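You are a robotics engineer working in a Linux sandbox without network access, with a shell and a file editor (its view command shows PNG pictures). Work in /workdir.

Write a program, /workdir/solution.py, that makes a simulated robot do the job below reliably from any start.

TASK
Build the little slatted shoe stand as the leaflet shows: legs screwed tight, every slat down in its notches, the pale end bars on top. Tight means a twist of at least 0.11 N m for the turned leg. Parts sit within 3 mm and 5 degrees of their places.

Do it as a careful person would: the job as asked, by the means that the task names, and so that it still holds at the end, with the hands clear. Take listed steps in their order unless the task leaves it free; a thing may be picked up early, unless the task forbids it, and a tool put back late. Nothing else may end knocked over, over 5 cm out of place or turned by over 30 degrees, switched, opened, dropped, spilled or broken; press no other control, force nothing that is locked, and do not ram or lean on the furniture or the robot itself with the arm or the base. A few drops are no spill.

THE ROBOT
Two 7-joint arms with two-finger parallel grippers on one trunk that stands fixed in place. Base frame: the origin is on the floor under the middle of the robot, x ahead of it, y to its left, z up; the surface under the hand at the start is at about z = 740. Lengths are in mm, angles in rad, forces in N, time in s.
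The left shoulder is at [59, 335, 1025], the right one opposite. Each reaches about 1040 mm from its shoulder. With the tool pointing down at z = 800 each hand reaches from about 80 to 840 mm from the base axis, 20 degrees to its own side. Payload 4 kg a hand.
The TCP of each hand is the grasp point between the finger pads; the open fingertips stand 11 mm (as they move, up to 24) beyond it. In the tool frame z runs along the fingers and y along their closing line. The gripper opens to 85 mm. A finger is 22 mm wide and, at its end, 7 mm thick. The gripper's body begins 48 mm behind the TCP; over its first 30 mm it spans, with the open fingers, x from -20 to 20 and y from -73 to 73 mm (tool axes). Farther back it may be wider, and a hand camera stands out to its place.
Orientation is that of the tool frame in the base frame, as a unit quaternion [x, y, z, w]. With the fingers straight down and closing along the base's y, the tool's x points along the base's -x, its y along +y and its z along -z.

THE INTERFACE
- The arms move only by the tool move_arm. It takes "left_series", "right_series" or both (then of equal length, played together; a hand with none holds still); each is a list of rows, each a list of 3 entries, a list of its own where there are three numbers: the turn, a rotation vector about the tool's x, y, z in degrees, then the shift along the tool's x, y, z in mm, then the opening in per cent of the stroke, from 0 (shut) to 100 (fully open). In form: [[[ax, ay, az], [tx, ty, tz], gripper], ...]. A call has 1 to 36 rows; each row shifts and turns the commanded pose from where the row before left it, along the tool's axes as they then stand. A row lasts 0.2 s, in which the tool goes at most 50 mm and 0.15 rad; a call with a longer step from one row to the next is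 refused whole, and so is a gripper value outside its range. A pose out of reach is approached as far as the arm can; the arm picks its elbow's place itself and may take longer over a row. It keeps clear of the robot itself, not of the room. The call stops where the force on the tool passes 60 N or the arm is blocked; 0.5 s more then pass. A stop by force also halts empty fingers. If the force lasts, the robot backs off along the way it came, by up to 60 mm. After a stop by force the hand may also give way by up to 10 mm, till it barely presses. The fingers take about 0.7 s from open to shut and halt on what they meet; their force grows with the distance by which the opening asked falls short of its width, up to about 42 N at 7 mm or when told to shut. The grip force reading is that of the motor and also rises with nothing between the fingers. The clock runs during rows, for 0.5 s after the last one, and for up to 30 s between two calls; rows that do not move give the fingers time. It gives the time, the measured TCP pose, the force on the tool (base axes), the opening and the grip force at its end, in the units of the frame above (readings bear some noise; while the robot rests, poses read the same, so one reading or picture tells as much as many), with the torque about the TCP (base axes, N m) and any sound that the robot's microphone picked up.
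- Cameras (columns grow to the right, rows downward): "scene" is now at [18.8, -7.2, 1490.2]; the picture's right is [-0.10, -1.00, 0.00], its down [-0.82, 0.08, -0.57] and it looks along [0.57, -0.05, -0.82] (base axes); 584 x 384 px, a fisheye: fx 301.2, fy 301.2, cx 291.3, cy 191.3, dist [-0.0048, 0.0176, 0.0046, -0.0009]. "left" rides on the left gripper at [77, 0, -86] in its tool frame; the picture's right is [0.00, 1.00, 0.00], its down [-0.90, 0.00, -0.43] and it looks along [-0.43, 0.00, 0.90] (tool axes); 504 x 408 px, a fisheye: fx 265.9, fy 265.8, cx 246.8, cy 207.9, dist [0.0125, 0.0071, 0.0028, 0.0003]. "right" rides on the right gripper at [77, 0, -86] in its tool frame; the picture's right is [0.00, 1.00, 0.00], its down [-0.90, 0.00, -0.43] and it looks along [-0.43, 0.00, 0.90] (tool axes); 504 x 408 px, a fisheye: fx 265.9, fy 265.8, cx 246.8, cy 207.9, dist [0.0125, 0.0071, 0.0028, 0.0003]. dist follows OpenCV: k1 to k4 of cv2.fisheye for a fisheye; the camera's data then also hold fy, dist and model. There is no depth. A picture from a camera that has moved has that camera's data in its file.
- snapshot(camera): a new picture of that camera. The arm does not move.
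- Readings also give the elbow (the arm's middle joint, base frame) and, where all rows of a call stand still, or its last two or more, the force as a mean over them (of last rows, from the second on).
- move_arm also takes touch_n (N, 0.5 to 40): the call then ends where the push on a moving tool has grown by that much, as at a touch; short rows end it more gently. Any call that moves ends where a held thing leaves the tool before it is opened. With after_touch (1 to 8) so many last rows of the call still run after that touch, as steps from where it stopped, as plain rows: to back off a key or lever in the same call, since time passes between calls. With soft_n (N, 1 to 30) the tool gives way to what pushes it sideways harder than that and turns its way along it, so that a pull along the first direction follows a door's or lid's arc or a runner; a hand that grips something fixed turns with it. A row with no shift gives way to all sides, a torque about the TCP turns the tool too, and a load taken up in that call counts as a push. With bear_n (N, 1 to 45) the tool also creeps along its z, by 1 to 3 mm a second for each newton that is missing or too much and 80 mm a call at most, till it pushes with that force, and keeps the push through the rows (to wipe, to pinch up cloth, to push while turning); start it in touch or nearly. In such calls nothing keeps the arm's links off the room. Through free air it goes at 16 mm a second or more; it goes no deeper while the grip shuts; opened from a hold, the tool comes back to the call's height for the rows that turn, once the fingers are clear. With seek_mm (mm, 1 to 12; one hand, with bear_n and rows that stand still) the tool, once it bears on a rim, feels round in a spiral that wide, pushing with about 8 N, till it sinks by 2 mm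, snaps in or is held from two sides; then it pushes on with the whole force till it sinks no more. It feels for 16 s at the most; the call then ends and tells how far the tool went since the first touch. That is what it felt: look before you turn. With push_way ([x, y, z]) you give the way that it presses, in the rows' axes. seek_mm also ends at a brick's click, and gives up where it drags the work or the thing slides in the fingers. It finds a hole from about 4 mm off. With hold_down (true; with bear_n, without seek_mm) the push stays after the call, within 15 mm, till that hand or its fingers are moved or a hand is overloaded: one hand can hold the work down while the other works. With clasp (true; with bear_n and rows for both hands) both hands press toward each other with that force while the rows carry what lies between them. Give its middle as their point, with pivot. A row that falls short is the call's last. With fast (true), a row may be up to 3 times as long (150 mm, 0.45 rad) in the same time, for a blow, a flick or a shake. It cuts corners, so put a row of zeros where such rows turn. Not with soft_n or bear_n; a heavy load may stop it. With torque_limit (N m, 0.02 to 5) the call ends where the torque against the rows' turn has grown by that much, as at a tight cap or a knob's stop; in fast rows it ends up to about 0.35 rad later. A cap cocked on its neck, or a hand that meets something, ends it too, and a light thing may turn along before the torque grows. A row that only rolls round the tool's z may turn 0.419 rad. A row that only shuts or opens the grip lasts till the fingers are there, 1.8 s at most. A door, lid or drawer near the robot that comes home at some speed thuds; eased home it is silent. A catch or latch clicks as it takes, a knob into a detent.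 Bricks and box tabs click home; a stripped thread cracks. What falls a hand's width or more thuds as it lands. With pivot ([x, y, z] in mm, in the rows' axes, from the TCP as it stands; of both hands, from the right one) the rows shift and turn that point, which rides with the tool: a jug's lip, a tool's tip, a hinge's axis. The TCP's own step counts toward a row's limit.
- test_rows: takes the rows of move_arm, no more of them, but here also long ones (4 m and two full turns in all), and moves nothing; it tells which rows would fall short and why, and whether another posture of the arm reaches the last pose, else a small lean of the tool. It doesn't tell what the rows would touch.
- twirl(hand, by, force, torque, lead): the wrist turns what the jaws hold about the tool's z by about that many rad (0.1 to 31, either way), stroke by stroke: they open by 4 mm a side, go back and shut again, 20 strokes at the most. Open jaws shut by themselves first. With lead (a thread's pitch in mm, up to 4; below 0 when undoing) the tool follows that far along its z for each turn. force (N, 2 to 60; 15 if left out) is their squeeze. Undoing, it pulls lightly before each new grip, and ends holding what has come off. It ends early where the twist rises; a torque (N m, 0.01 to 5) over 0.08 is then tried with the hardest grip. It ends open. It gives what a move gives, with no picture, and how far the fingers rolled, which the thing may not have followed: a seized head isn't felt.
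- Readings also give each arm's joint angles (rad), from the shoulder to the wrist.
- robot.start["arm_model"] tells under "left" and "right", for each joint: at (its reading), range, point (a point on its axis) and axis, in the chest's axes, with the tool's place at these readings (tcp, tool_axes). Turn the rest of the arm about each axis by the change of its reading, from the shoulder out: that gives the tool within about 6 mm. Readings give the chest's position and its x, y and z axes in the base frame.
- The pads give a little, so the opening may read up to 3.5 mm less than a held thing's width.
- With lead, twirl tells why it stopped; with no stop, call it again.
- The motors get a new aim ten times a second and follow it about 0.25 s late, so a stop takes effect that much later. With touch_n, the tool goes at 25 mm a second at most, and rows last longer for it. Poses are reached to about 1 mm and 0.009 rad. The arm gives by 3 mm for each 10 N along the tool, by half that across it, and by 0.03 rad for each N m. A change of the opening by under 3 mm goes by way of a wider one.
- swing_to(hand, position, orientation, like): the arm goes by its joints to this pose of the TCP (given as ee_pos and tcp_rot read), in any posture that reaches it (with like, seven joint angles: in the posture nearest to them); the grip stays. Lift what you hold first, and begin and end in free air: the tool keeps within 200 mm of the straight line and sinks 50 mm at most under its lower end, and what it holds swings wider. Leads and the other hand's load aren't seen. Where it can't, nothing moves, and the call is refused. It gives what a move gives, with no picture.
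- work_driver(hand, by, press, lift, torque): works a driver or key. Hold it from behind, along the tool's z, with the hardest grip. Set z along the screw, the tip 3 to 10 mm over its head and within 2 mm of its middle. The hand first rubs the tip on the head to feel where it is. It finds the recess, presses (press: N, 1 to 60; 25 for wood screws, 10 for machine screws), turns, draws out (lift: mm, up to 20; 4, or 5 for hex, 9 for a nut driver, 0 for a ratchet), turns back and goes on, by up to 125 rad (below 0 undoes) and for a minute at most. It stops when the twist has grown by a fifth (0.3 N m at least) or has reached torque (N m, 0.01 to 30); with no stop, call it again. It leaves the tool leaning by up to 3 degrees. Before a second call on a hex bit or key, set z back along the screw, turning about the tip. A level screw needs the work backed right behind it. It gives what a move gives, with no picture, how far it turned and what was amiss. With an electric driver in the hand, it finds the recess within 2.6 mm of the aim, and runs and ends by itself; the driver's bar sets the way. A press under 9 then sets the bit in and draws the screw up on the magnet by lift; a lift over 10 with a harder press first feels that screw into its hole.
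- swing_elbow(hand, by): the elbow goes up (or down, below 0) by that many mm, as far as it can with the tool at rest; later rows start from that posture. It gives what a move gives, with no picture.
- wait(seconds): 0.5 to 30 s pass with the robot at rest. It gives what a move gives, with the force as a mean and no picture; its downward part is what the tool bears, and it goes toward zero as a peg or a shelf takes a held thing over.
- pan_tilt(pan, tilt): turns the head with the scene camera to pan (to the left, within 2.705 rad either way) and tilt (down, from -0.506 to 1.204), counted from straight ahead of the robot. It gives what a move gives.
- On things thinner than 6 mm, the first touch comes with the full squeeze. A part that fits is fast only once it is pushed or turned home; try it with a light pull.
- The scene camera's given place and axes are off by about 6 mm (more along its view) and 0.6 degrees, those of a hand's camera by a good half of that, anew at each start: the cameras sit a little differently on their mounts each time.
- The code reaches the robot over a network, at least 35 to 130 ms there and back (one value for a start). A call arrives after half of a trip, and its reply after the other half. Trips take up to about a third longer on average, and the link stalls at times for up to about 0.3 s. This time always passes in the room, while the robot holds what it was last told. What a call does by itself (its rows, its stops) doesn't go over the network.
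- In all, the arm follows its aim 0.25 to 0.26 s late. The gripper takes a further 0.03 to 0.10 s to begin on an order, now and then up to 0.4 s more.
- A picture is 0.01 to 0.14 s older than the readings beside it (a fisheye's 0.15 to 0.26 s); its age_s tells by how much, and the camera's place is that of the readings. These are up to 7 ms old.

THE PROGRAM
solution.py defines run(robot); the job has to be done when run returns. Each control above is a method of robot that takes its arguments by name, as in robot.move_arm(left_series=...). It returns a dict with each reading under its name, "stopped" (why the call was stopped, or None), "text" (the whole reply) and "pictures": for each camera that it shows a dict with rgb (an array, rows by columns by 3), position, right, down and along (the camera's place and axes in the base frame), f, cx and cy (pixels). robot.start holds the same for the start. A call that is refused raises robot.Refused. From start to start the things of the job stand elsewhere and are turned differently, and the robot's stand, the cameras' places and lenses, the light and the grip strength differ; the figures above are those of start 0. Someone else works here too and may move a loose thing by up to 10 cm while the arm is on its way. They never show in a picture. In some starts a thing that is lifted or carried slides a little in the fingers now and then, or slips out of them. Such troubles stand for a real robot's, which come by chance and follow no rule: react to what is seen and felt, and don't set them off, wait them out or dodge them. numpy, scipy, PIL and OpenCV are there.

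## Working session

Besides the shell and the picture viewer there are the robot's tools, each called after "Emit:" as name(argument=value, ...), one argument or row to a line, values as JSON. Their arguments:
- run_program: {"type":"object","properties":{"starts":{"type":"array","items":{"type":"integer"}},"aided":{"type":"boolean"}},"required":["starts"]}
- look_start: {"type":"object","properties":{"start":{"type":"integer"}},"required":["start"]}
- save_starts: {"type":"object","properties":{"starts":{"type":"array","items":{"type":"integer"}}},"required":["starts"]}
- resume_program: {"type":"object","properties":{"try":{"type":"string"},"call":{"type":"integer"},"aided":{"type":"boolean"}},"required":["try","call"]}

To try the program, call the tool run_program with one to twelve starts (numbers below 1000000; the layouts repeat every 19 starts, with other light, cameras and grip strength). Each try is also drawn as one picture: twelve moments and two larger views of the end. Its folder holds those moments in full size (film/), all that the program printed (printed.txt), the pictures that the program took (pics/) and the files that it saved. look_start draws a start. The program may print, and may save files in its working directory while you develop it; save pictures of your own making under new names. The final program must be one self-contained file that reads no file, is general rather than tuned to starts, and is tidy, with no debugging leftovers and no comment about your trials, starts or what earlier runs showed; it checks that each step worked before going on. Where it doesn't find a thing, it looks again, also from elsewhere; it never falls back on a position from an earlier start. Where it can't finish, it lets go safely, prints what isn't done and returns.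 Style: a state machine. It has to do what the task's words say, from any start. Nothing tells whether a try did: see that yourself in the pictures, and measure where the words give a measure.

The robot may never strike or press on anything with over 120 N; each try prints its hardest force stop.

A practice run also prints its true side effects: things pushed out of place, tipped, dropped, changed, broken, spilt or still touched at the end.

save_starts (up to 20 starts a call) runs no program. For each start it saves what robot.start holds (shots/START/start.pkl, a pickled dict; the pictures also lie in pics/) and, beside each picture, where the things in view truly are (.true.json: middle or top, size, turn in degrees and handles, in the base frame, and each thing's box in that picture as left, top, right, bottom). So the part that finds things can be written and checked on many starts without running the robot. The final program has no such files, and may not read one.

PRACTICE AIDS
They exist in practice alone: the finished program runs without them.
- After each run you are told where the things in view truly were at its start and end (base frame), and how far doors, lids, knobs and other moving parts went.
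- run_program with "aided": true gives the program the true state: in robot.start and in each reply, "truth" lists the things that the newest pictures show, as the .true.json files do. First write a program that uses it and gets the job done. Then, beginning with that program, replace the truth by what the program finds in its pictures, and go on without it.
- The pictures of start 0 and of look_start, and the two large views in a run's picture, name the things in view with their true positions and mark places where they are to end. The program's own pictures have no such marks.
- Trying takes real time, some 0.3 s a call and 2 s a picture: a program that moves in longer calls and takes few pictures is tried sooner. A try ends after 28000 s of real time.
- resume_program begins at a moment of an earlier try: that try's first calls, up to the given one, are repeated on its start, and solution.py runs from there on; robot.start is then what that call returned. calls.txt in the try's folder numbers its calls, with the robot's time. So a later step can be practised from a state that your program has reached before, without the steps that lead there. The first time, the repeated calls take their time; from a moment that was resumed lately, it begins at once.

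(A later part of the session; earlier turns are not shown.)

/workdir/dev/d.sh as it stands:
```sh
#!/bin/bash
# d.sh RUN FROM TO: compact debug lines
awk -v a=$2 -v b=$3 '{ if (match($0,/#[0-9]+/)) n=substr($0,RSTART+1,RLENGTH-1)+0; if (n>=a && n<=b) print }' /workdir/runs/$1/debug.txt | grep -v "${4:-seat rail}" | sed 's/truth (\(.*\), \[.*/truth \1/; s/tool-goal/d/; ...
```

Emit:
run_program(
  starts=[185,189,190,191,192,193,194,195],
  aided=true,
)

```text
start 185: the program ran to its end; ended at 338 s after 146 calls; force stops 0; side effects: none; picture: runs/028_start185/film.png
truly, at the start (base frame, mm): notched rail middle [567.0, -407.0, 760.0], turned 2.0 degrees; pale end bar middle [571.0, -292.0, 755.0], turned 0.0 degrees; notched rail middle [491.0, -484.0, 760.0], turned 0.0 degrees; pale end bar middle [571.0, -354.0, 755.0], turned 0.0 degrees; slat middle [388.0, 318.0, 756.0], turned -90.0 degrees; slat middle [575.0, 380.0, 756.0], turned -114.0 degrees; slat middle [389.0, 76.0, 756.0], turned -86.0 degrees; slat middle [388.0, 120.0, 756.0], turned -90.0 degrees; slat middle [504.0, 242.0, 756.0], turned -171.0 degrees; slat middle [347.0, -20.0, 756.0], turned -99.0 degrees; slat middle [388.0, -78.0, 756.0], turned -90.0 degrees; slat middle [388.0, -144.0, 756.0], turned -90.0 degrees; slat middle [388.0, -210.0, 756.0], turned -90.0 degrees; slat middle [388.0, -276.0, 756.0], turned -90.0 degrees; slat middle [487.0, -525.0, 756.0], turned 90.0 degrees; turned leg middle [442.0, 387.0, 828.0], turned -91.0 degrees
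truly, at the end (base frame, mm): notched rail middle [567.0, -407.0, 760.0], turned 2.0 degrees; pale end bar middle [571.0, -292.0, 755.0], turned 0.0 degrees; notched rail middle [491.0, -483.0, 760.0], turned 0.0 degrees; pale end bar middle [571.0, -354.0, 755.0], turned 0.0 degrees; slat middle [388.0, 318.0, 756.0], turned -90.0 degrees; slat middle [575.0, 380.0, 756.0], turned -114.0 degrees; slat middle [389.0, 76.0, 756.0], turned -86.0 degrees; slat middle [388.0, 120.0, 756.0], turned -90.0 degrees; slat middle [504.0, 242.0, 756.0], turned -171.0 degrees; slat middle [580.0, -2.0, 792.0], turned -91.0 degrees; slat middle [388.0, -78.0, 756.0], turned -90.0 degrees; slat middle [570.0, -103.0, 789.0], turned -92.0 degrees; slat middle [388.0, -210.0, 756.0], turned -90.0 degrees; slat middle [388.0, -276.0, 756.0], turned -90.0 degrees; slat middle [487.0, -525.0, 756.0], turned 90.0 degrees; turned leg middle [442.0, 387.0, 828.0], turned -91.0 degrees
[   321 s] insert: lower slat 4 doesn't go in
[   338 s] not done: lower slat 1, lower slat 3, lower slat 4, lower slat 5, leg

start 189: the program ran to its end; ended at 1451 s after 522 calls; force stops 0; side effects: none; picture: runs/028_start189/film.png
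truly, at the start (base frame, mm): notched rail middle [556.0, -394.0, 760.0], turned -7.0 degrees; pale end bar middle [621.0, -242.0, 755.0], turned 0.0 degrees; notched rail middle [551.0, -493.0, 757.0], turned -3.0 degrees; pale end bar middle [621.0, -304.0, 755.0], turned 0.0 degrees; slat middle [438.0, 368.0, 756.0], turned -90.0 degrees; slat middle [415.0, 300.0, 756.0], turned 90.0 degrees; slat middle [438.0, 236.0, 756.0], turned -90.0 degrees; slat middle [438.0, 170.0, 756.0], turned -90.0 degrees; slat middle [438.0, 104.0, 756.0], turned -90.0 degrees; slat middle [438.0, 38.0, 756.0], turned -90.0 degrees; slat middle [438.0, -28.0, 756.0], turned -90.0 degrees; slat middle [438.0, -94.0, 756.0], turned -90.0 degrees; slat middle [438.0, -160.0, 756.0], turned -90.0 degrees; slat middle [438.0, -226.0, 756.0], turned -90.0 degrees; slat middle [438.0, -292.0, 756.0], turned -90.0 degrees; turned leg middle [719.0, 349.0, 828.0], turned -80.0 degrees
truly, at the end (base frame, mm): notched rail middle [557.0, -16.0, 918.0], turned -90.0 degrees; pale end bar middle [617.0, 134.0, 936.0], turned 0.0 degrees; notched rail middle [678.0, -16.0, 918.0], turned 90.0 degrees; pale end bar middle [618.0, -166.0, 936.0], turned 0.0 degrees; slat middle [617.0, -37.0, 931.0], turned -90.0 degrees; slat middle [616.0, 7.0, 931.0], turned 90.0 degrees; slat middle [617.0, 51.0, 931.0], turned -90.0 degrees; slat middle [616.0, 94.0, 931.0], turned -90.0 degrees; slat middle [618.0, 83.0, 789.0], turned -90.0 degrees; slat middle [618.0, 33.0, 789.0], turned -90.0 degrees; slat middle [618.0, -17.0, 789.0], turned -90.0 degrees; slat middle [618.0, -66.0, 789.0], turned -90.0 degrees; slat middle [618.0, -116.0, 789.0], turned -90.0 degrees; slat middle [617.0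, -126.0, 931.0], turned -90.0 degrees; slat middle [617.0, -81.0, 931.0], turned -90.0 degrees; turned leg middle [677.0, -166.0, 869.0], turned -140.0 degrees
[  1451 s] the shoe stand is built

start 190: the program ran to its end; ended at 1494 s after 565 calls; force stops 0; side effects: none; picture: runs/028_start190/film.png
truly, at the start (base frame, mm): notched rail middle [541.0, -368.0, 760.0], turned 0.0 degrees; pale end bar middle [621.0, -242.0, 755.0], turned 0.0 degrees; notched rail middle [546.0, -516.0, 758.0], turned 31.0 degrees; pale end bar middle [703.0, -310.0, 755.0], turned -4.0 degrees; slat middle [438.0, 368.0, 756.0], turned -90.0 degrees; slat middle [446.0, 292.0, 756.0], turned 88.0 degrees; slat middle [478.0, 466.0, 753.0], turned -89.0 degrees; slat middle [455.0, 186.0, 756.0], turned -73.0 degrees; slat middle [438.0, 104.0, 756.0], turned -90.0 degrees; slat middle [438.0, 38.0, 756.0], turned -90.0 degrees; slat middle [438.0, -28.0, 756.0], turned -90.0 degrees; slat middle [438.0, -94.0, 756.0], turned -90.0 degrees; slat middle [438.0, -160.0, 756.0], turned -90.0 degrees; slat middle [438.0, -226.0, 756.0], turned -90.0 degrees; slat middle [438.0, -292.0, 756.0], turned -90.0 degrees; turned leg middle [567.0, 388.0, 828.0], turned -150.0 degrees
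truly, at the end (base frame, mm): notched rail middle [554.0, -23.0, 918.0], turned -91.0 degrees; pale end bar middle [616.0, 126.0, 936.0], turned -1.0 degrees; notched rail middle [676.0, -24.0, 918.0], turned 89.0 degrees; pale end bar middle [614.0, -173.0, 936.0], turned 0.0 degrees; slat middle [616.0, -1.0, 931.0], turned -90.0 degrees; slat middle [617.0, 42.0, 931.0], turned 89.0 degrees; slat middle [614.0, -46.0, 931.0], turned -91.0 degrees; slat middle [617.0, 86.0, 931.0], turned -91.0 degrees; slat middle [616.0, 77.0, 789.0], turned -90.0 degrees; slat middle [615.0, 27.0, 789.0], turned -91.0 degrees; slat middle [616.0, -23.0, 789.0], turned -91.0 degrees; slat middle [614.0, -73.0, 789.0], turned -91.0 degrees; slat middle [614.0, -123.0, 789.0], turned -91.0 degrees; slat middle [613.0, -134.0, 931.0], turned -91.0 degrees; slat middle [613.0, -90.0, 931.0], turned -91.0 degrees; turned leg middle [556.0, 127.0, 869.0], turned 179.0 degrees
[   138 s] grasp: the fingers met something on the way down
[  1494 s] the shoe stand is built

start 191: the program ran to its end; ended at 1782 s after 673 calls; force stops 0; side effects: none; picture: runs/028_start191/film.png
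truly, at the start (base frame, mm): notched rail middle [441.0, -269.0, 760.0], turned 0.0 degrees; pale end bar middle [521.0, -142.0, 755.0], turned 0.0 degrees; notched rail middle [446.0, -417.0, 758.0], turned -31.0 degrees; pale end bar middle [521.0, -204.0, 755.0], turned 0.0 degrees; slat middle [263.0, 504.0, 756.0], turned -4.0 degrees; slat middle [371.0, 402.0, 756.0], turned -103.0 degrees; slat middle [630.0, 440.0, 756.0], turned 179.0 degrees; slat middle [473.0, 599.0, 747.0], turned -113.0 degrees; slat middle [338.0, 204.0, 756.0], turned -90.0 degrees; slat middle [338.0, 138.0, 756.0], turned -90.0 degrees; slat middle [338.0, 72.0, 756.0], turned -90.0 degrees; slat middle [338.0, 6.0, 756.0], turned -90.0 degrees; slat middle [338.0, -60.0, 756.0], turned -90.0 degrees; slat middle [303.0, -112.0, 756.0], turned -81.0 degrees; slat middle [338.0, -192.0, 756.0], turned -90.0 degrees; turned leg middle [338.0, 289.0, 828.0], turned 12.0 degrees
truly, at the end (base frame, mm): notched rail middle [455.0, 82.0, 918.0], turned -91.0 degrees; pale end bar middle [518.0, 231.0, 936.0], turned -1.0 degrees; notched rail middle [576.0, 79.0, 918.0], turned 89.0 degrees; pale end bar middle [512.0, -69.0, 936.0], turned -1.0 degrees; slat middle [515.0, 103.0, 931.0], turned -91.0 degrees; slat middle [518.0, 146.0, 931.0], turned -91.0 degrees; slat middle [518.0, 181.0, 789.0], turned 89.0 degrees; slat middle [516.0, 58.0, 931.0], turned 89.0 degrees; slat middle [517.0, 190.0, 931.0], turned -91.0 degrees; slat middle [516.0, 131.0, 789.0], turned -91.0 degrees; slat middle [515.0, 32.0, 789.0], turned -91.0 degrees; slat middle [515.0, 82.0, 789.0], turned -91.0 degrees; slat middle [512.0, 14.0, 931.0], turned -91.0 degrees; slat middle [514.0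, -30.0, 931.0], turned -91.0 degrees; slat middle [513.0, -18.0, 789.0], turned -91.0 degrees; turned leg middle [579.0, 230.0, 869.0], turned 13.0 degrees
[   209 s] grasp: the fingers shut at 0 mm, not at 26 mm
[   441 s] insert: the leg has slid too far in the fingers
[   689 s] insert: the leg has slid too far in the fingers
[  1279 s] grasp: the rail slipped out of the right hand
[  1782 s] the shoe stand is built

start 192: the program ran to its end; ended at 1396 s after 511 calls; force stops 0; side effects: none; picture: runs/028_start192/film.png
truly, at the start (base frame, mm): notched rail middle [541.0, -418.0, 760.0], turned 0.0 degrees; pale end bar middle [621.0, -292.0, 755.0], turned 0.0 degrees; notched rail middle [524.0, -538.0, 759.0], turned -10.0 degrees; pale end bar middle [621.0, -354.0, 755.0], turned 0.0 degrees; slat middle [500.0, 359.0, 756.0], turned -55.0 degrees; slat middle [374.0, 293.0, 756.0], turned 161.0 degrees; slat middle [438.0, 186.0, 756.0], turned -90.0 degrees; slat middle [409.0, 125.0, 756.0], turned 110.0 degrees; slat middle [438.0, 54.0, 756.0], turned -90.0 degrees; slat middle [438.0, -12.0, 756.0], turned -90.0 degrees; slat middle [438.0, -78.0, 756.0], turned -90.0 degrees; slat middle [410.0, -132.0, 756.0], turned 103.0 degrees; slat middle [438.0, -210.0, 756.0], turned -90.0 degrees; slat middle [438.0, -276.0, 756.0], turned -90.0 degrees; slat middle [438.0, -342.0, 756.0], turned -90.0 degrees; turned leg middle [605.0, 364.0, 828.0], turned 27.0 degrees
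truly, at the end (base frame, mm): notched rail middle [553.0, -55.0, 918.0], turned -90.0 degrees; pale end bar middle [615.0, 94.0, 936.0], turned 0.0 degrees; notched rail middle [675.0, -56.0, 918.0], turned 90.0 degrees; pale end bar middle [613.0, -205.0, 936.0], turned 0.0 degrees; slat middle [613.0, -34.0, 931.0], turned -90.0 degrees; slat middle [615.0, -77.0, 931.0], turned 90.0 degrees; slat middle [615.0, 11.0, 931.0], turned -90.0 degrees; slat middle [614.0, 55.0, 931.0], turned 90.0 degrees; slat middle [615.0, 44.0, 789.0], turned -90.0 degrees; slat middle [615.0, -6.0, 789.0], turned -91.0 degrees; slat middle [614.0, -106.0, 789.0], turned -90.0 degrees; slat middle [614.0, -56.0, 789.0], turned 90.0 degrees; slat middle [614.0, -156.0, 789.0], turned -90.0 degrees; slat middle [613.0, -165.0, 931.0], turned -90.0 degrees; slat middle [615.0, -121.0, 931.0], turned -90.0 degrees; turned leg middle [555.0, 94.0, 869.0], turned -2.0 degrees
[   299 s] verify: lower slat 2 doesn't sit in its place
[  1396 s] the shoe stand is built

start 193: the program ran to its end; ended at 1690 s after 625 calls; force stops 0; side effects: none; picture: runs/028_start193/film.png
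truly, at the start (base frame, mm): notched rail middle [491.0, -369.0, 760.0], turned 0.0 degrees; pale end bar middle [571.0, -242.0, 755.0], turned 0.0 degrees; notched rail middle [507.0, -428.0, 760.0], turned -4.0 degrees; pale end bar middle [520.0, -530.0, 746.0], turned -11.0 degrees; slat middle [517.0, 346.0, 756.0], turned 94.0 degrees; slat middle [360.0, 338.0, 756.0], turned -77.0 degrees; slat middle [407.0, 255.0, 756.0], turned -85.0 degrees; slat middle [388.0, 170.0, 756.0], turned -90.0 degrees; slat middle [344.0, 121.0, 756.0], turned 89.0 degrees; slat middle [388.0, 38.0, 756.0], turned -90.0 degrees; slat middle [366.0, -30.0, 756.0], turned -67.0 degrees; slat middle [388.0, -94.0, 756.0], turned -90.0 degrees; slat middle [388.0, -160.0, 756.0], turned -90.0 degrees; slat middle [388.0, -226.0, 756.0], turned -90.0 degrees; slat middle [388.0, -292.0, 756.0], turned -90.0 degrees; turned leg middle [652.0, 367.0, 828.0], turned 178.0 degrees
truly, at the end (base frame, mm): notched rail middle [626.0, -7.0, 918.0], turned 90.0 degrees; pale end bar middle [565.0, -157.0, 936.0], turned 0.0 degrees; notched rail middle [505.0, -8.0, 918.0], turned -90.0 degrees; pale end bar middle [565.0, 143.0, 936.0], turned 0.0 degrees; slat middle [565.0, 103.0, 931.0], turned 90.0 degrees; slat middle [566.0, -73.0, 931.0], turned -90.0 degrees; slat middle [565.0, 92.0, 789.0], turned -90.0 degrees; slat middle [564.0, 59.0, 931.0], turned -90.0 degrees; slat middle [564.0, 15.0, 931.0], turned 90.0 degrees; slat middle [565.0, 41.0, 789.0], turned -90.0 degrees; slat middle [566.0, -8.0, 789.0], turned -90.0 degrees; slat middle [565.0, -108.0, 789.0], turned -90.0 degrees; slat middle [566.0, -59.0, 789.0], turned -90.0 degrees; slat middle [566.0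, -29.0, 931.0], turned -90.0 degrees; slat middle [565.0, -117.0, 931.0], turned -90.0 degrees; turned leg middle [505.0, 142.0, 869.0], turned -151.0 degrees
[   650 s] insert: the leg has slid too far in the fingers
[  1046 s] grasp: the fingers met something on the way down
[  1119 s] grasp: the rail slipped out of the right hand
[  1360 s] insert: the slat slipped out of the left hand
[  1690 s] the shoe stand is built

start 194: the program ran to its end; ended at 1436 s after 516 calls; force stops 0; side effects: none; picture: runs/028_start194/film.png
truly, at the start (base frame, mm): notched rail middle [441.0, -419.0, 760.0], turned 0.0 degrees; pale end bar middle [521.0, -292.0, 755.0], turned 0.0 degrees; notched rail middle [441.0, -484.0, 760.0], turned 0.0 degrees; pale end bar middle [521.0, -354.0, 755.0], turned 0.0 degrees; slat middle [349.0, 379.0, 756.0], turned 92.0 degrees; slat middle [338.0, 252.0, 756.0], turned -90.0 degrees; slat middle [324.0, 209.0, 756.0], turned 86.0 degrees; slat middle [338.0, 120.0, 756.0], turned -90.0 degrees; slat middle [351.0, 53.0, 756.0], turned -84.0 degrees; slat middle [338.0, -12.0, 756.0], turned -90.0 degrees; slat middle [338.0, -78.0, 756.0], turned -90.0 degrees; slat middle [338.0, -144.0, 756.0], turned -90.0 degrees; slat middle [338.0, -210.0, 756.0], turned -90.0 degrees; slat middle [338.0, -276.0, 756.0], turned -90.0 degrees; slat middle [338.0, -342.0, 756.0], turned -90.0 degrees; turned leg middle [458.0, 191.0, 828.0], turned 86.0 degrees
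truly, at the end (base frame, mm): notched rail middle [582.0, -56.0, 918.0], turned 89.0 degrees; pale end bar middle [524.0, 95.0, 936.0], turned -1.0 degrees; notched rail middle [461.0, -53.0, 918.0], turned -91.0 degrees; pale end bar middle [520.0, -204.0, 936.0], turned -1.0 degrees; slat middle [524.0, 11.0, 931.0], turned 88.0 degrees; slat middle [521.0, -32.0, 931.0], turned -91.0 degrees; slat middle [521.0, -77.0, 931.0], turned 88.0 degrees; slat middle [523.0, 55.0, 931.0], turned -91.0 degrees; slat middle [523.0, 45.0, 789.0], turned -91.0 degrees; slat middle [522.0, -6.0, 789.0], turned -91.0 degrees; slat middle [520.0, -106.0, 789.0], turned -91.0 degrees; slat middle [521.0, -156.0, 789.0], turned -91.0 degrees; slat middle [522.0, -56.0, 789.0], turned -91.0 degrees; slat middle [520.0, -164.0, 931.0], turned -91.0 degrees; slat middle [520.0, -121.0, 931.0], turned -91.0 degrees; turned leg middle [579.0, -206.0, 869.0], turned 58.0 degrees
[  1071 s] grasp: the slat slipped out of the right hand
[  1436 s] the shoe stand is built

start 195: the program ran to its end; ended at 1415 s after 526 calls; force stops 0; side effects: none; picture: runs/028_start195/film.png
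truly, at the start (base frame, mm): notched rail middle [491.0, -369.0, 760.0], turned 0.0 degrees; pale end bar middle [571.0, -242.0, 755.0], turned 0.0 degrees; notched rail middle [491.0, -434.0, 760.0], turned 0.0 degrees; pale end bar middle [571.0, -304.0, 755.0], turned 0.0 degrees; slat middle [392.0, 461.0, 751.0], turned -90.0 degrees; slat middle [388.0, 302.0, 756.0], turned -90.0 degrees; slat middle [388.0, 236.0, 756.0], turned -90.0 degrees; slat middle [388.0, 170.0, 756.0], turned -90.0 degrees; slat middle [388.0, 104.0, 756.0], turned -90.0 degrees; slat middle [388.0, 38.0, 756.0], turned -90.0 degrees; slat middle [388.0, -28.0, 756.0], turned -90.0 degrees; slat middle [388.0, -94.0, 756.0], turned -90.0 degrees; slat middle [388.0, -160.0, 756.0], turned -90.0 degrees; slat middle [388.0, -226.0, 756.0], turned -90.0 degrees; slat middle [550.0, -521.0, 747.0], turned 96.0 degrees; turned leg middle [511.0, 268.0, 828.0], turned -19.0 degrees
truly, at the end (base frame, mm): notched rail middle [505.0, -12.0, 918.0], turned -91.0 degrees; pale end bar middle [568.0, 138.0, 936.0], turned -1.0 degrees; notched rail middle [627.0, -13.0, 918.0], turned 89.0 degrees; pale end bar middle [564.0, -162.0, 936.0], turned -1.0 degrees; slat middle [565.0, -78.0, 931.0], turned -90.0 degrees; slat middle [565.0, 10.0, 931.0], turned -90.0 degrees; slat middle [567.0, 53.0, 931.0], turned -90.0 degrees; slat middle [567.0, 98.0, 931.0], turned -91.0 degrees; slat middle [567.0, 87.0, 789.0], turned -90.0 degrees; slat middle [567.0, 36.0, 789.0], turned -91.0 degrees; slat middle [565.0, -63.0, 789.0], turned -91.0 degrees; slat middle [565.0, -113.0, 789.0], turned -91.0 degrees; slat middle [566.0, -12.0, 789.0], turned -91.0 degrees; slat middle [567.0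, -35.0, 931.0], turned -90.0 degrees; slat middle [565.0, -122.0, 931.0], turned 89.0 degrees; turned leg middle [627.0, 136.0, 869.0], turned -19.0 degrees
[  1244 s] grasp: the fingers shut at 0 mm, not at 28 mm
[  1415 s] the shoe stand is built
```

```bash
cd /workdir; bash dev/d.sh 028_start185 66 146 | cut -c1-170
```

```text
 #67 fit frame 0.90 n465 567.5 -65.5 787 | 89.9 -0 0 moved 1.45 -1.85 0.00 | 0.00 -0.00 -0.02
 #67 fit slat 0.94 n64 567.3 -115.7 789.2 | 179.9 -1.7 -0.1 moved 0.13 0.16 0.26 | -0.03 -1.70 -0.07
 seat lower slat 2 True 0.13 0.16 0.26 | -0.03 -1.70 -0.07
>> #67 lower slat 2 is in
== #67 t=153 real=255 choose 
== #67 t=153 real=256 look left slat -> lower slat 4 part 346.3 -18.3 756 | 170.8 -0 -0 grasp -12 -0 20 | 180 -0 0 open 48
 #69 fit slat 0.75 n73 343.7 -18.1 759 | 170.7 0.1 0.4 moved 2.61 0.17 3.02 | 0.43 0.06 -0.05
 #69 fit slat 0.66 n73 343.6 -17.6 756 | 171.1 -0 0 moved 0.18 -0.51 -0.00 | 0.00 -0.00 0.36
 #69 fit slat 0.51 n73 343.1 -18 756 | 170.8 -0 0 moved 0.37 0.49 0.00 | -0.00 0.00 -0.30
== #69 t=161 real=260 grasp 
 #72 feel False d [ 0.11 -0.49 0. ] rot [ 0.22 -0.13 0.28] F [0.6 0.2 0. ] T [-0.02 0.01 -0.02] z 776 stretch 466 q7 92/130
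== #74 t=170 real=264 measure 
 #75 measure 0.77 -12.6 1.3 -19.1 | 179.9 1.8 -0 change 0.38 -1.27 1.29 | -0.00 1.96 -0.09 mid [343.78 -16.66 786.89] truth [348, -19, 786], -99
== #75 t=170 real=266 insert 
 #77 as_before 0.71 -12.6 0 -19.1 | 180 1.8 -0 change 0.17 -0.47 -0.02 | -0.00 0.09 -0.30 mid [566.93 -15.08 802.76] truth [571, -15, 802], -90
 #77 fit frame 0.92 n255 567.2 -64.4 787 | 89.9 -0 0 moved 1.15 0.27 -0.00 | -0.00 0.00 -0.00
 #79 feel True d [ 0.25 -0.3 6.75] rot [ 0. -0.46 -0.13] F [ 0.1 -0.8 -0.4] T [-0.01 -0.01 0.01] z 813.7 stretch 597 q7 121/143
 #81 feel True d [ 0.32 -0.5 8.31] rot [-0.09 0.01 -0.19] F [ 0.1 -0.6 2.1] T [-0.04 -0.08 0.03] z 811.7 stretch 644 q7 121/137
 #83 as_before 0.54 -12.6 0 -19.1 | 180 1.8 -0 change -0.12 -0.46 0.06 | -0.00 0.25 0.15 mid [566.73 -13.76 802.56] truth [571, -14, 801], -90
 #83 fit frame 0.90 n247 567.2 -63.1 787 | 89.7 -0 0 moved 1.28 -0.03 -0.00 | -0.00 0.00 -0.19
 #85 feel True d [-0.6 -0.45 6.86] rot [-0.1 -0.13 0.02] F [-0.3 0.6 0.5] T [ 0.01 0.03 -0.01] z 812.8 stretch 615 q7 125/143
 #87 feel True d [-0.28 0.27 7.79] rot [0.26 0.12 0.09] F [-0.5 -1.4 1.3] T [0. 0.06 0.07] z 811.3 stretch 644 q7 122/138
 #89 as_before 0.49 -12.6 0 -19.1 | 180 1.8 -0 change 1.22 -0.30 -0.17 | 0.00 -0.56 0.27 mid [568.06 -11.2 802.44] truth [572, -11, 801], -90
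== #89 t=204 real=300 measure 
 #92 measure 0.77 -13 1.4 -18.8 | 179.8 6.4 -0 change 0.39 -1.45 0.27 | -0.00 4.59 -0.17 mid [343.26 -16.47 786.69] truth [348, -19, 786], -99
== #92 t=209 real=304 insert 
 #94 as_before 0.80 -13 0 -18.8 | 180 6.4 -0 change -0.17 -0.85 -0.41 | -0.00 0.99 -0.07 mid [568.1 -12.78 803.08] truth [573, -13, 802], -90
 #94 fit frame 0.88 n236 566.7 -61.1 787 | 89.6 -0 0 moved 1.99 0.51 -0.00 | 0.00 -0.00 -0.17
 #96 feel True d [ 0.01 -1.14 7.05] rot [-0.07 -0.33 0.13] F [-0.4 -0.3 0.3] T [ 0. -0.02 0.01] z 812.7 stretch 621 q7 128/145
 #98 feel True d [-0.15 -0.58 8.51] rot [ 0.17 0.01 -0.07] F [-0.1 0.2 0.5] T [-0.02 -0.03 0. ] z 810.8 stretch 663 q7 127/139
 #100 as_before 0.35 -13 0 -18.8 | 180 6.4 -0 change -0.36 -0.08 -0.12 | 0.00 -0.48 0.21 mid [566.24 -9.45 802.55] truth [571, -10, 801], -90
== #100 t=228 real=322 measure 
 #103 measure 0.82 -12.6 1.7 -19.1 | -179.9 10.8 0 change -0.40 -1.75 -0.34 | 0.01 4.44 0.08 mid [343.41 -16.2 786.21] truth [347, -19, 785], -99
== #103 t=233 real=326 insert 
 #105 as_before 0.55 -12.6 -0 -19.1 | -180 10.8 0 change -0.64 -0.76 -0.24 | 0.00 -0.67 0.08 mid [567.48 -10.58 803.24] truth [571, -10, 801], -91
 #105 fit frame 0.91 n237 566.9 -59.6 787 | 89.4 -0 0 moved 1.54 -0.22 -0.00 | 0.00 0.00 -0.22
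 #107 feel True d [-0.84 -0.06 5.17] rot [ 0.2 -0.64 0.09] F [-0.3 -0.6 0.5] T [-0.02 -0.04 -0.01] z 808.8 stretch 655 q7 135/147
 #109 feel True d [-0.79 -0.03 7.45] rot [-0.04 0.28 0.16] F [-0.1 0.9 0.6] T [0.01 0.07 0. ] z 807 stretch 686 q7 132/140
 #111 as_before 0.72 -12.6 0 -19.1 | -180 10.8 0 change 0.22 -0.73 0.51 | 0.00 1.67 0.07 mid [567.71 -8.66 803.11] truth [571, -9, 801], -91
== #111 t=252 real=345 measure 
 #114 measure 0.82 -14 1.6 -20.7 | -179.8 15.8 0 change 1.66 -1.57 -1.27 | 0.01 4.92 0.16 mid [342.38 -16.73 785.61] truth [348, -19, 786], -99
== #114 t=258 real=349 insert 
 #116 fit frame 0.76 n253 570.1 -56.7 787 | 89 -0 0 moved 2.88 -3.17 0.00 | -0.00 0.00 -0.40
 #118 feel True d [ 0.04 -0.6 6.83] rot [ 0.05 -0.53 -0.12] F [-0.6 0.7 0.3] T [ 0. -0.07 0.03] z 811.5 stretch 670 q7 139/149
 #120 feel True d [ 0.04 -0.53 8.4 ] rot [-0.05 -0.03 -0.12] F [ 0. -0.4 -0.3] T [0.01 0. 0.02] z 809.3 stretch 710 q7 138/142
 #122 fit frame 0.88 n234 571.2 -55.7 787 | 88.6 -0 0 moved 1.05 -1.07 0.00 | -0.00 0.00 -0.32
 #124 feel True d [ 0.8 -1.19 7.59] rot [ 0.03 -0.4 0.16] F [-0.9 -0.2 0.8] T [ 0.03 -0.02 -0.01] z 810.8 stretch 689 q7 142/150
 #126 feel True d [-0.13 0.3 7.34] rot [ 0.14 -0.03 -0.3 ] F [-0.2 -0.3 1.3] T [0.05 0.12 0. ] z 809 stretch 712 q7 139/142
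 #128 fit frame 0.87 n253 570.9 -53.9 787 | 88.6 -0 0 moved 1.79 0.40 0.00 | -0.00 0.00 -0.08
 #130 feel True d [-0.06 -0.16 6.23] rot [ 0.12 0.23 -0.14] F [ 0.3 -0.7 0.1] T [-0.01 -0.06 0.02] z 810.9 stretch 674 q7 141/150
 #132 feel True d [-0.55 -0.31 8.3 ] rot [ 0.14 -0.03 -0.27] F [-0.6 -0.3 1. ] T [ 0.02 -0.03 -0.01] z 808.6 stretch 709 q7 139/142
 #134 fit frame 0.87 n235 571.1 -52.3 787 | 88.4 -0 0 moved 1.58 -0.14 -0.00 | -0.00 0.00 -0.17
 #136 feel True d [ 0.24 -0.68 7.09] rot [-0.15 -0.2 0.09] F [-0.4 0.5 0.7] T [-0.01 0. 0.01] z 810.3 stretch 689 q7 143/150
 #138 feel True d [ 0.32 -0.47 7.24] rot [-0.05 -0.02 -0.35] F [0.3 0. 1.8] T [0.01 0.01 0. ] z 808.4 stretch 712 q7 140/143
>> #139 insert: lower slat 4 doesn't go in
== #139 t=321 real=409 recover 
 #141 feel True d [ 0.93 -0.2 59.4 ] rot [-0.03 -0.01 -0.22] F [-0.1 0.4 0.7] T [-0.02 0. -0.07] z 808.4 stretch 712 q7 140/143
>> #146 not done: lower slat 1, lower slat 3, lower slat 4, lower slat 5, leg 1, leg 2, leg 3, leg 4, rail 1, rail 2, upper slat 1, upper slat 2, upper slat 3, upper slat
end real=418 cpu=53
```

```bash
cd /workdir; ls; wc -l src/*.py; ls runs | tail -20; cat dev/d.sh; cat dev/build.sh
```

```text
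dev
pics
runs
shots
solution.py
src
src_ctx5
src_ctx7
src_ctx9
start0
view
   365 src/a_geometry.py
   447 src/b_vision.py
   463 src/c_scene.py
   225 src/d_arm.py
   370 src/e_planner.py
   516 src/f_builder.py
  2386 total
025_start183
025_start24
025_start35
026_start0
027_start181
027_start182
027_start183
027_start184
027_start185
027_start186
027_start187
027_start188
028_start185
028_start189
028_start190
028_start191
028_start192
028_start193
028_start194
028_start195
#!/bin/bash
# d.sh RUN FROM TO: compact debug lines
awk -v a=$2 -v b=$3 '{ if (match($0,/#[0-9]+/)) n=substr($0,RSTART+1,RLENGTH-1)+0; if (n>=a && n<=b) print }' /workdir/runs/$1/debug.txt | grep -v "${4:-seat rail}" | sed 's/truth (\(.*\), \[.*/truth \1/; s/tool-goal/d/; s/  */ /g; s/\.0\b//g' | cut -c1-190
#!/bin/bash
# build.sh [final | resume RUN CALL] [extra files]
cd /workdir
if [ "$1" = final ]; then cat src/*.py > solution.py; exit; fi
cat src/*.py dev/wrap.py > solution.py
if [ "$1" = resume ]; then python - "$2" "$3" >> solution.py <<'PY'
import sys,pickle,base64
d=open('/workdir/runs/%s/state_%04d.pkl'%(sys.argv[1],int(sys.argv[2])),'rb').read()
import glob
last={}
for r in sorted(glob.glob('/workdir/runs/*_'+sys.argv[1].split('_')[1]+'/log.pkl')):
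    x=pickle.load(open(r,'rb'))
    if isinstance(x,tuple) and 'arm_model' in x[2]: last=dict(x[2])
f=open('/workdir/runs/%s/log.pkl'%sys.argv[1],'rb')
for k in range(int(sys.argv[2])+1): last.update(pickle.load(f)[2])
last={k:v for k,v in last.items() if k not in('pictures','truth','text')}
print('import base64\nRESUME=pickle.loads(base64.b64decode(%r))\nRESUME_START=pickle.loads(base64.b64decode(%r))'%(base64.b64encode(d),base64.b64encode(pickle.dumps(last))))
PY
shift 3; fi
for f in "$@"; do cat $f >> solution.py; done
python -c "import ast;ast.parse(open('/workdir/solution.py').read())"
```

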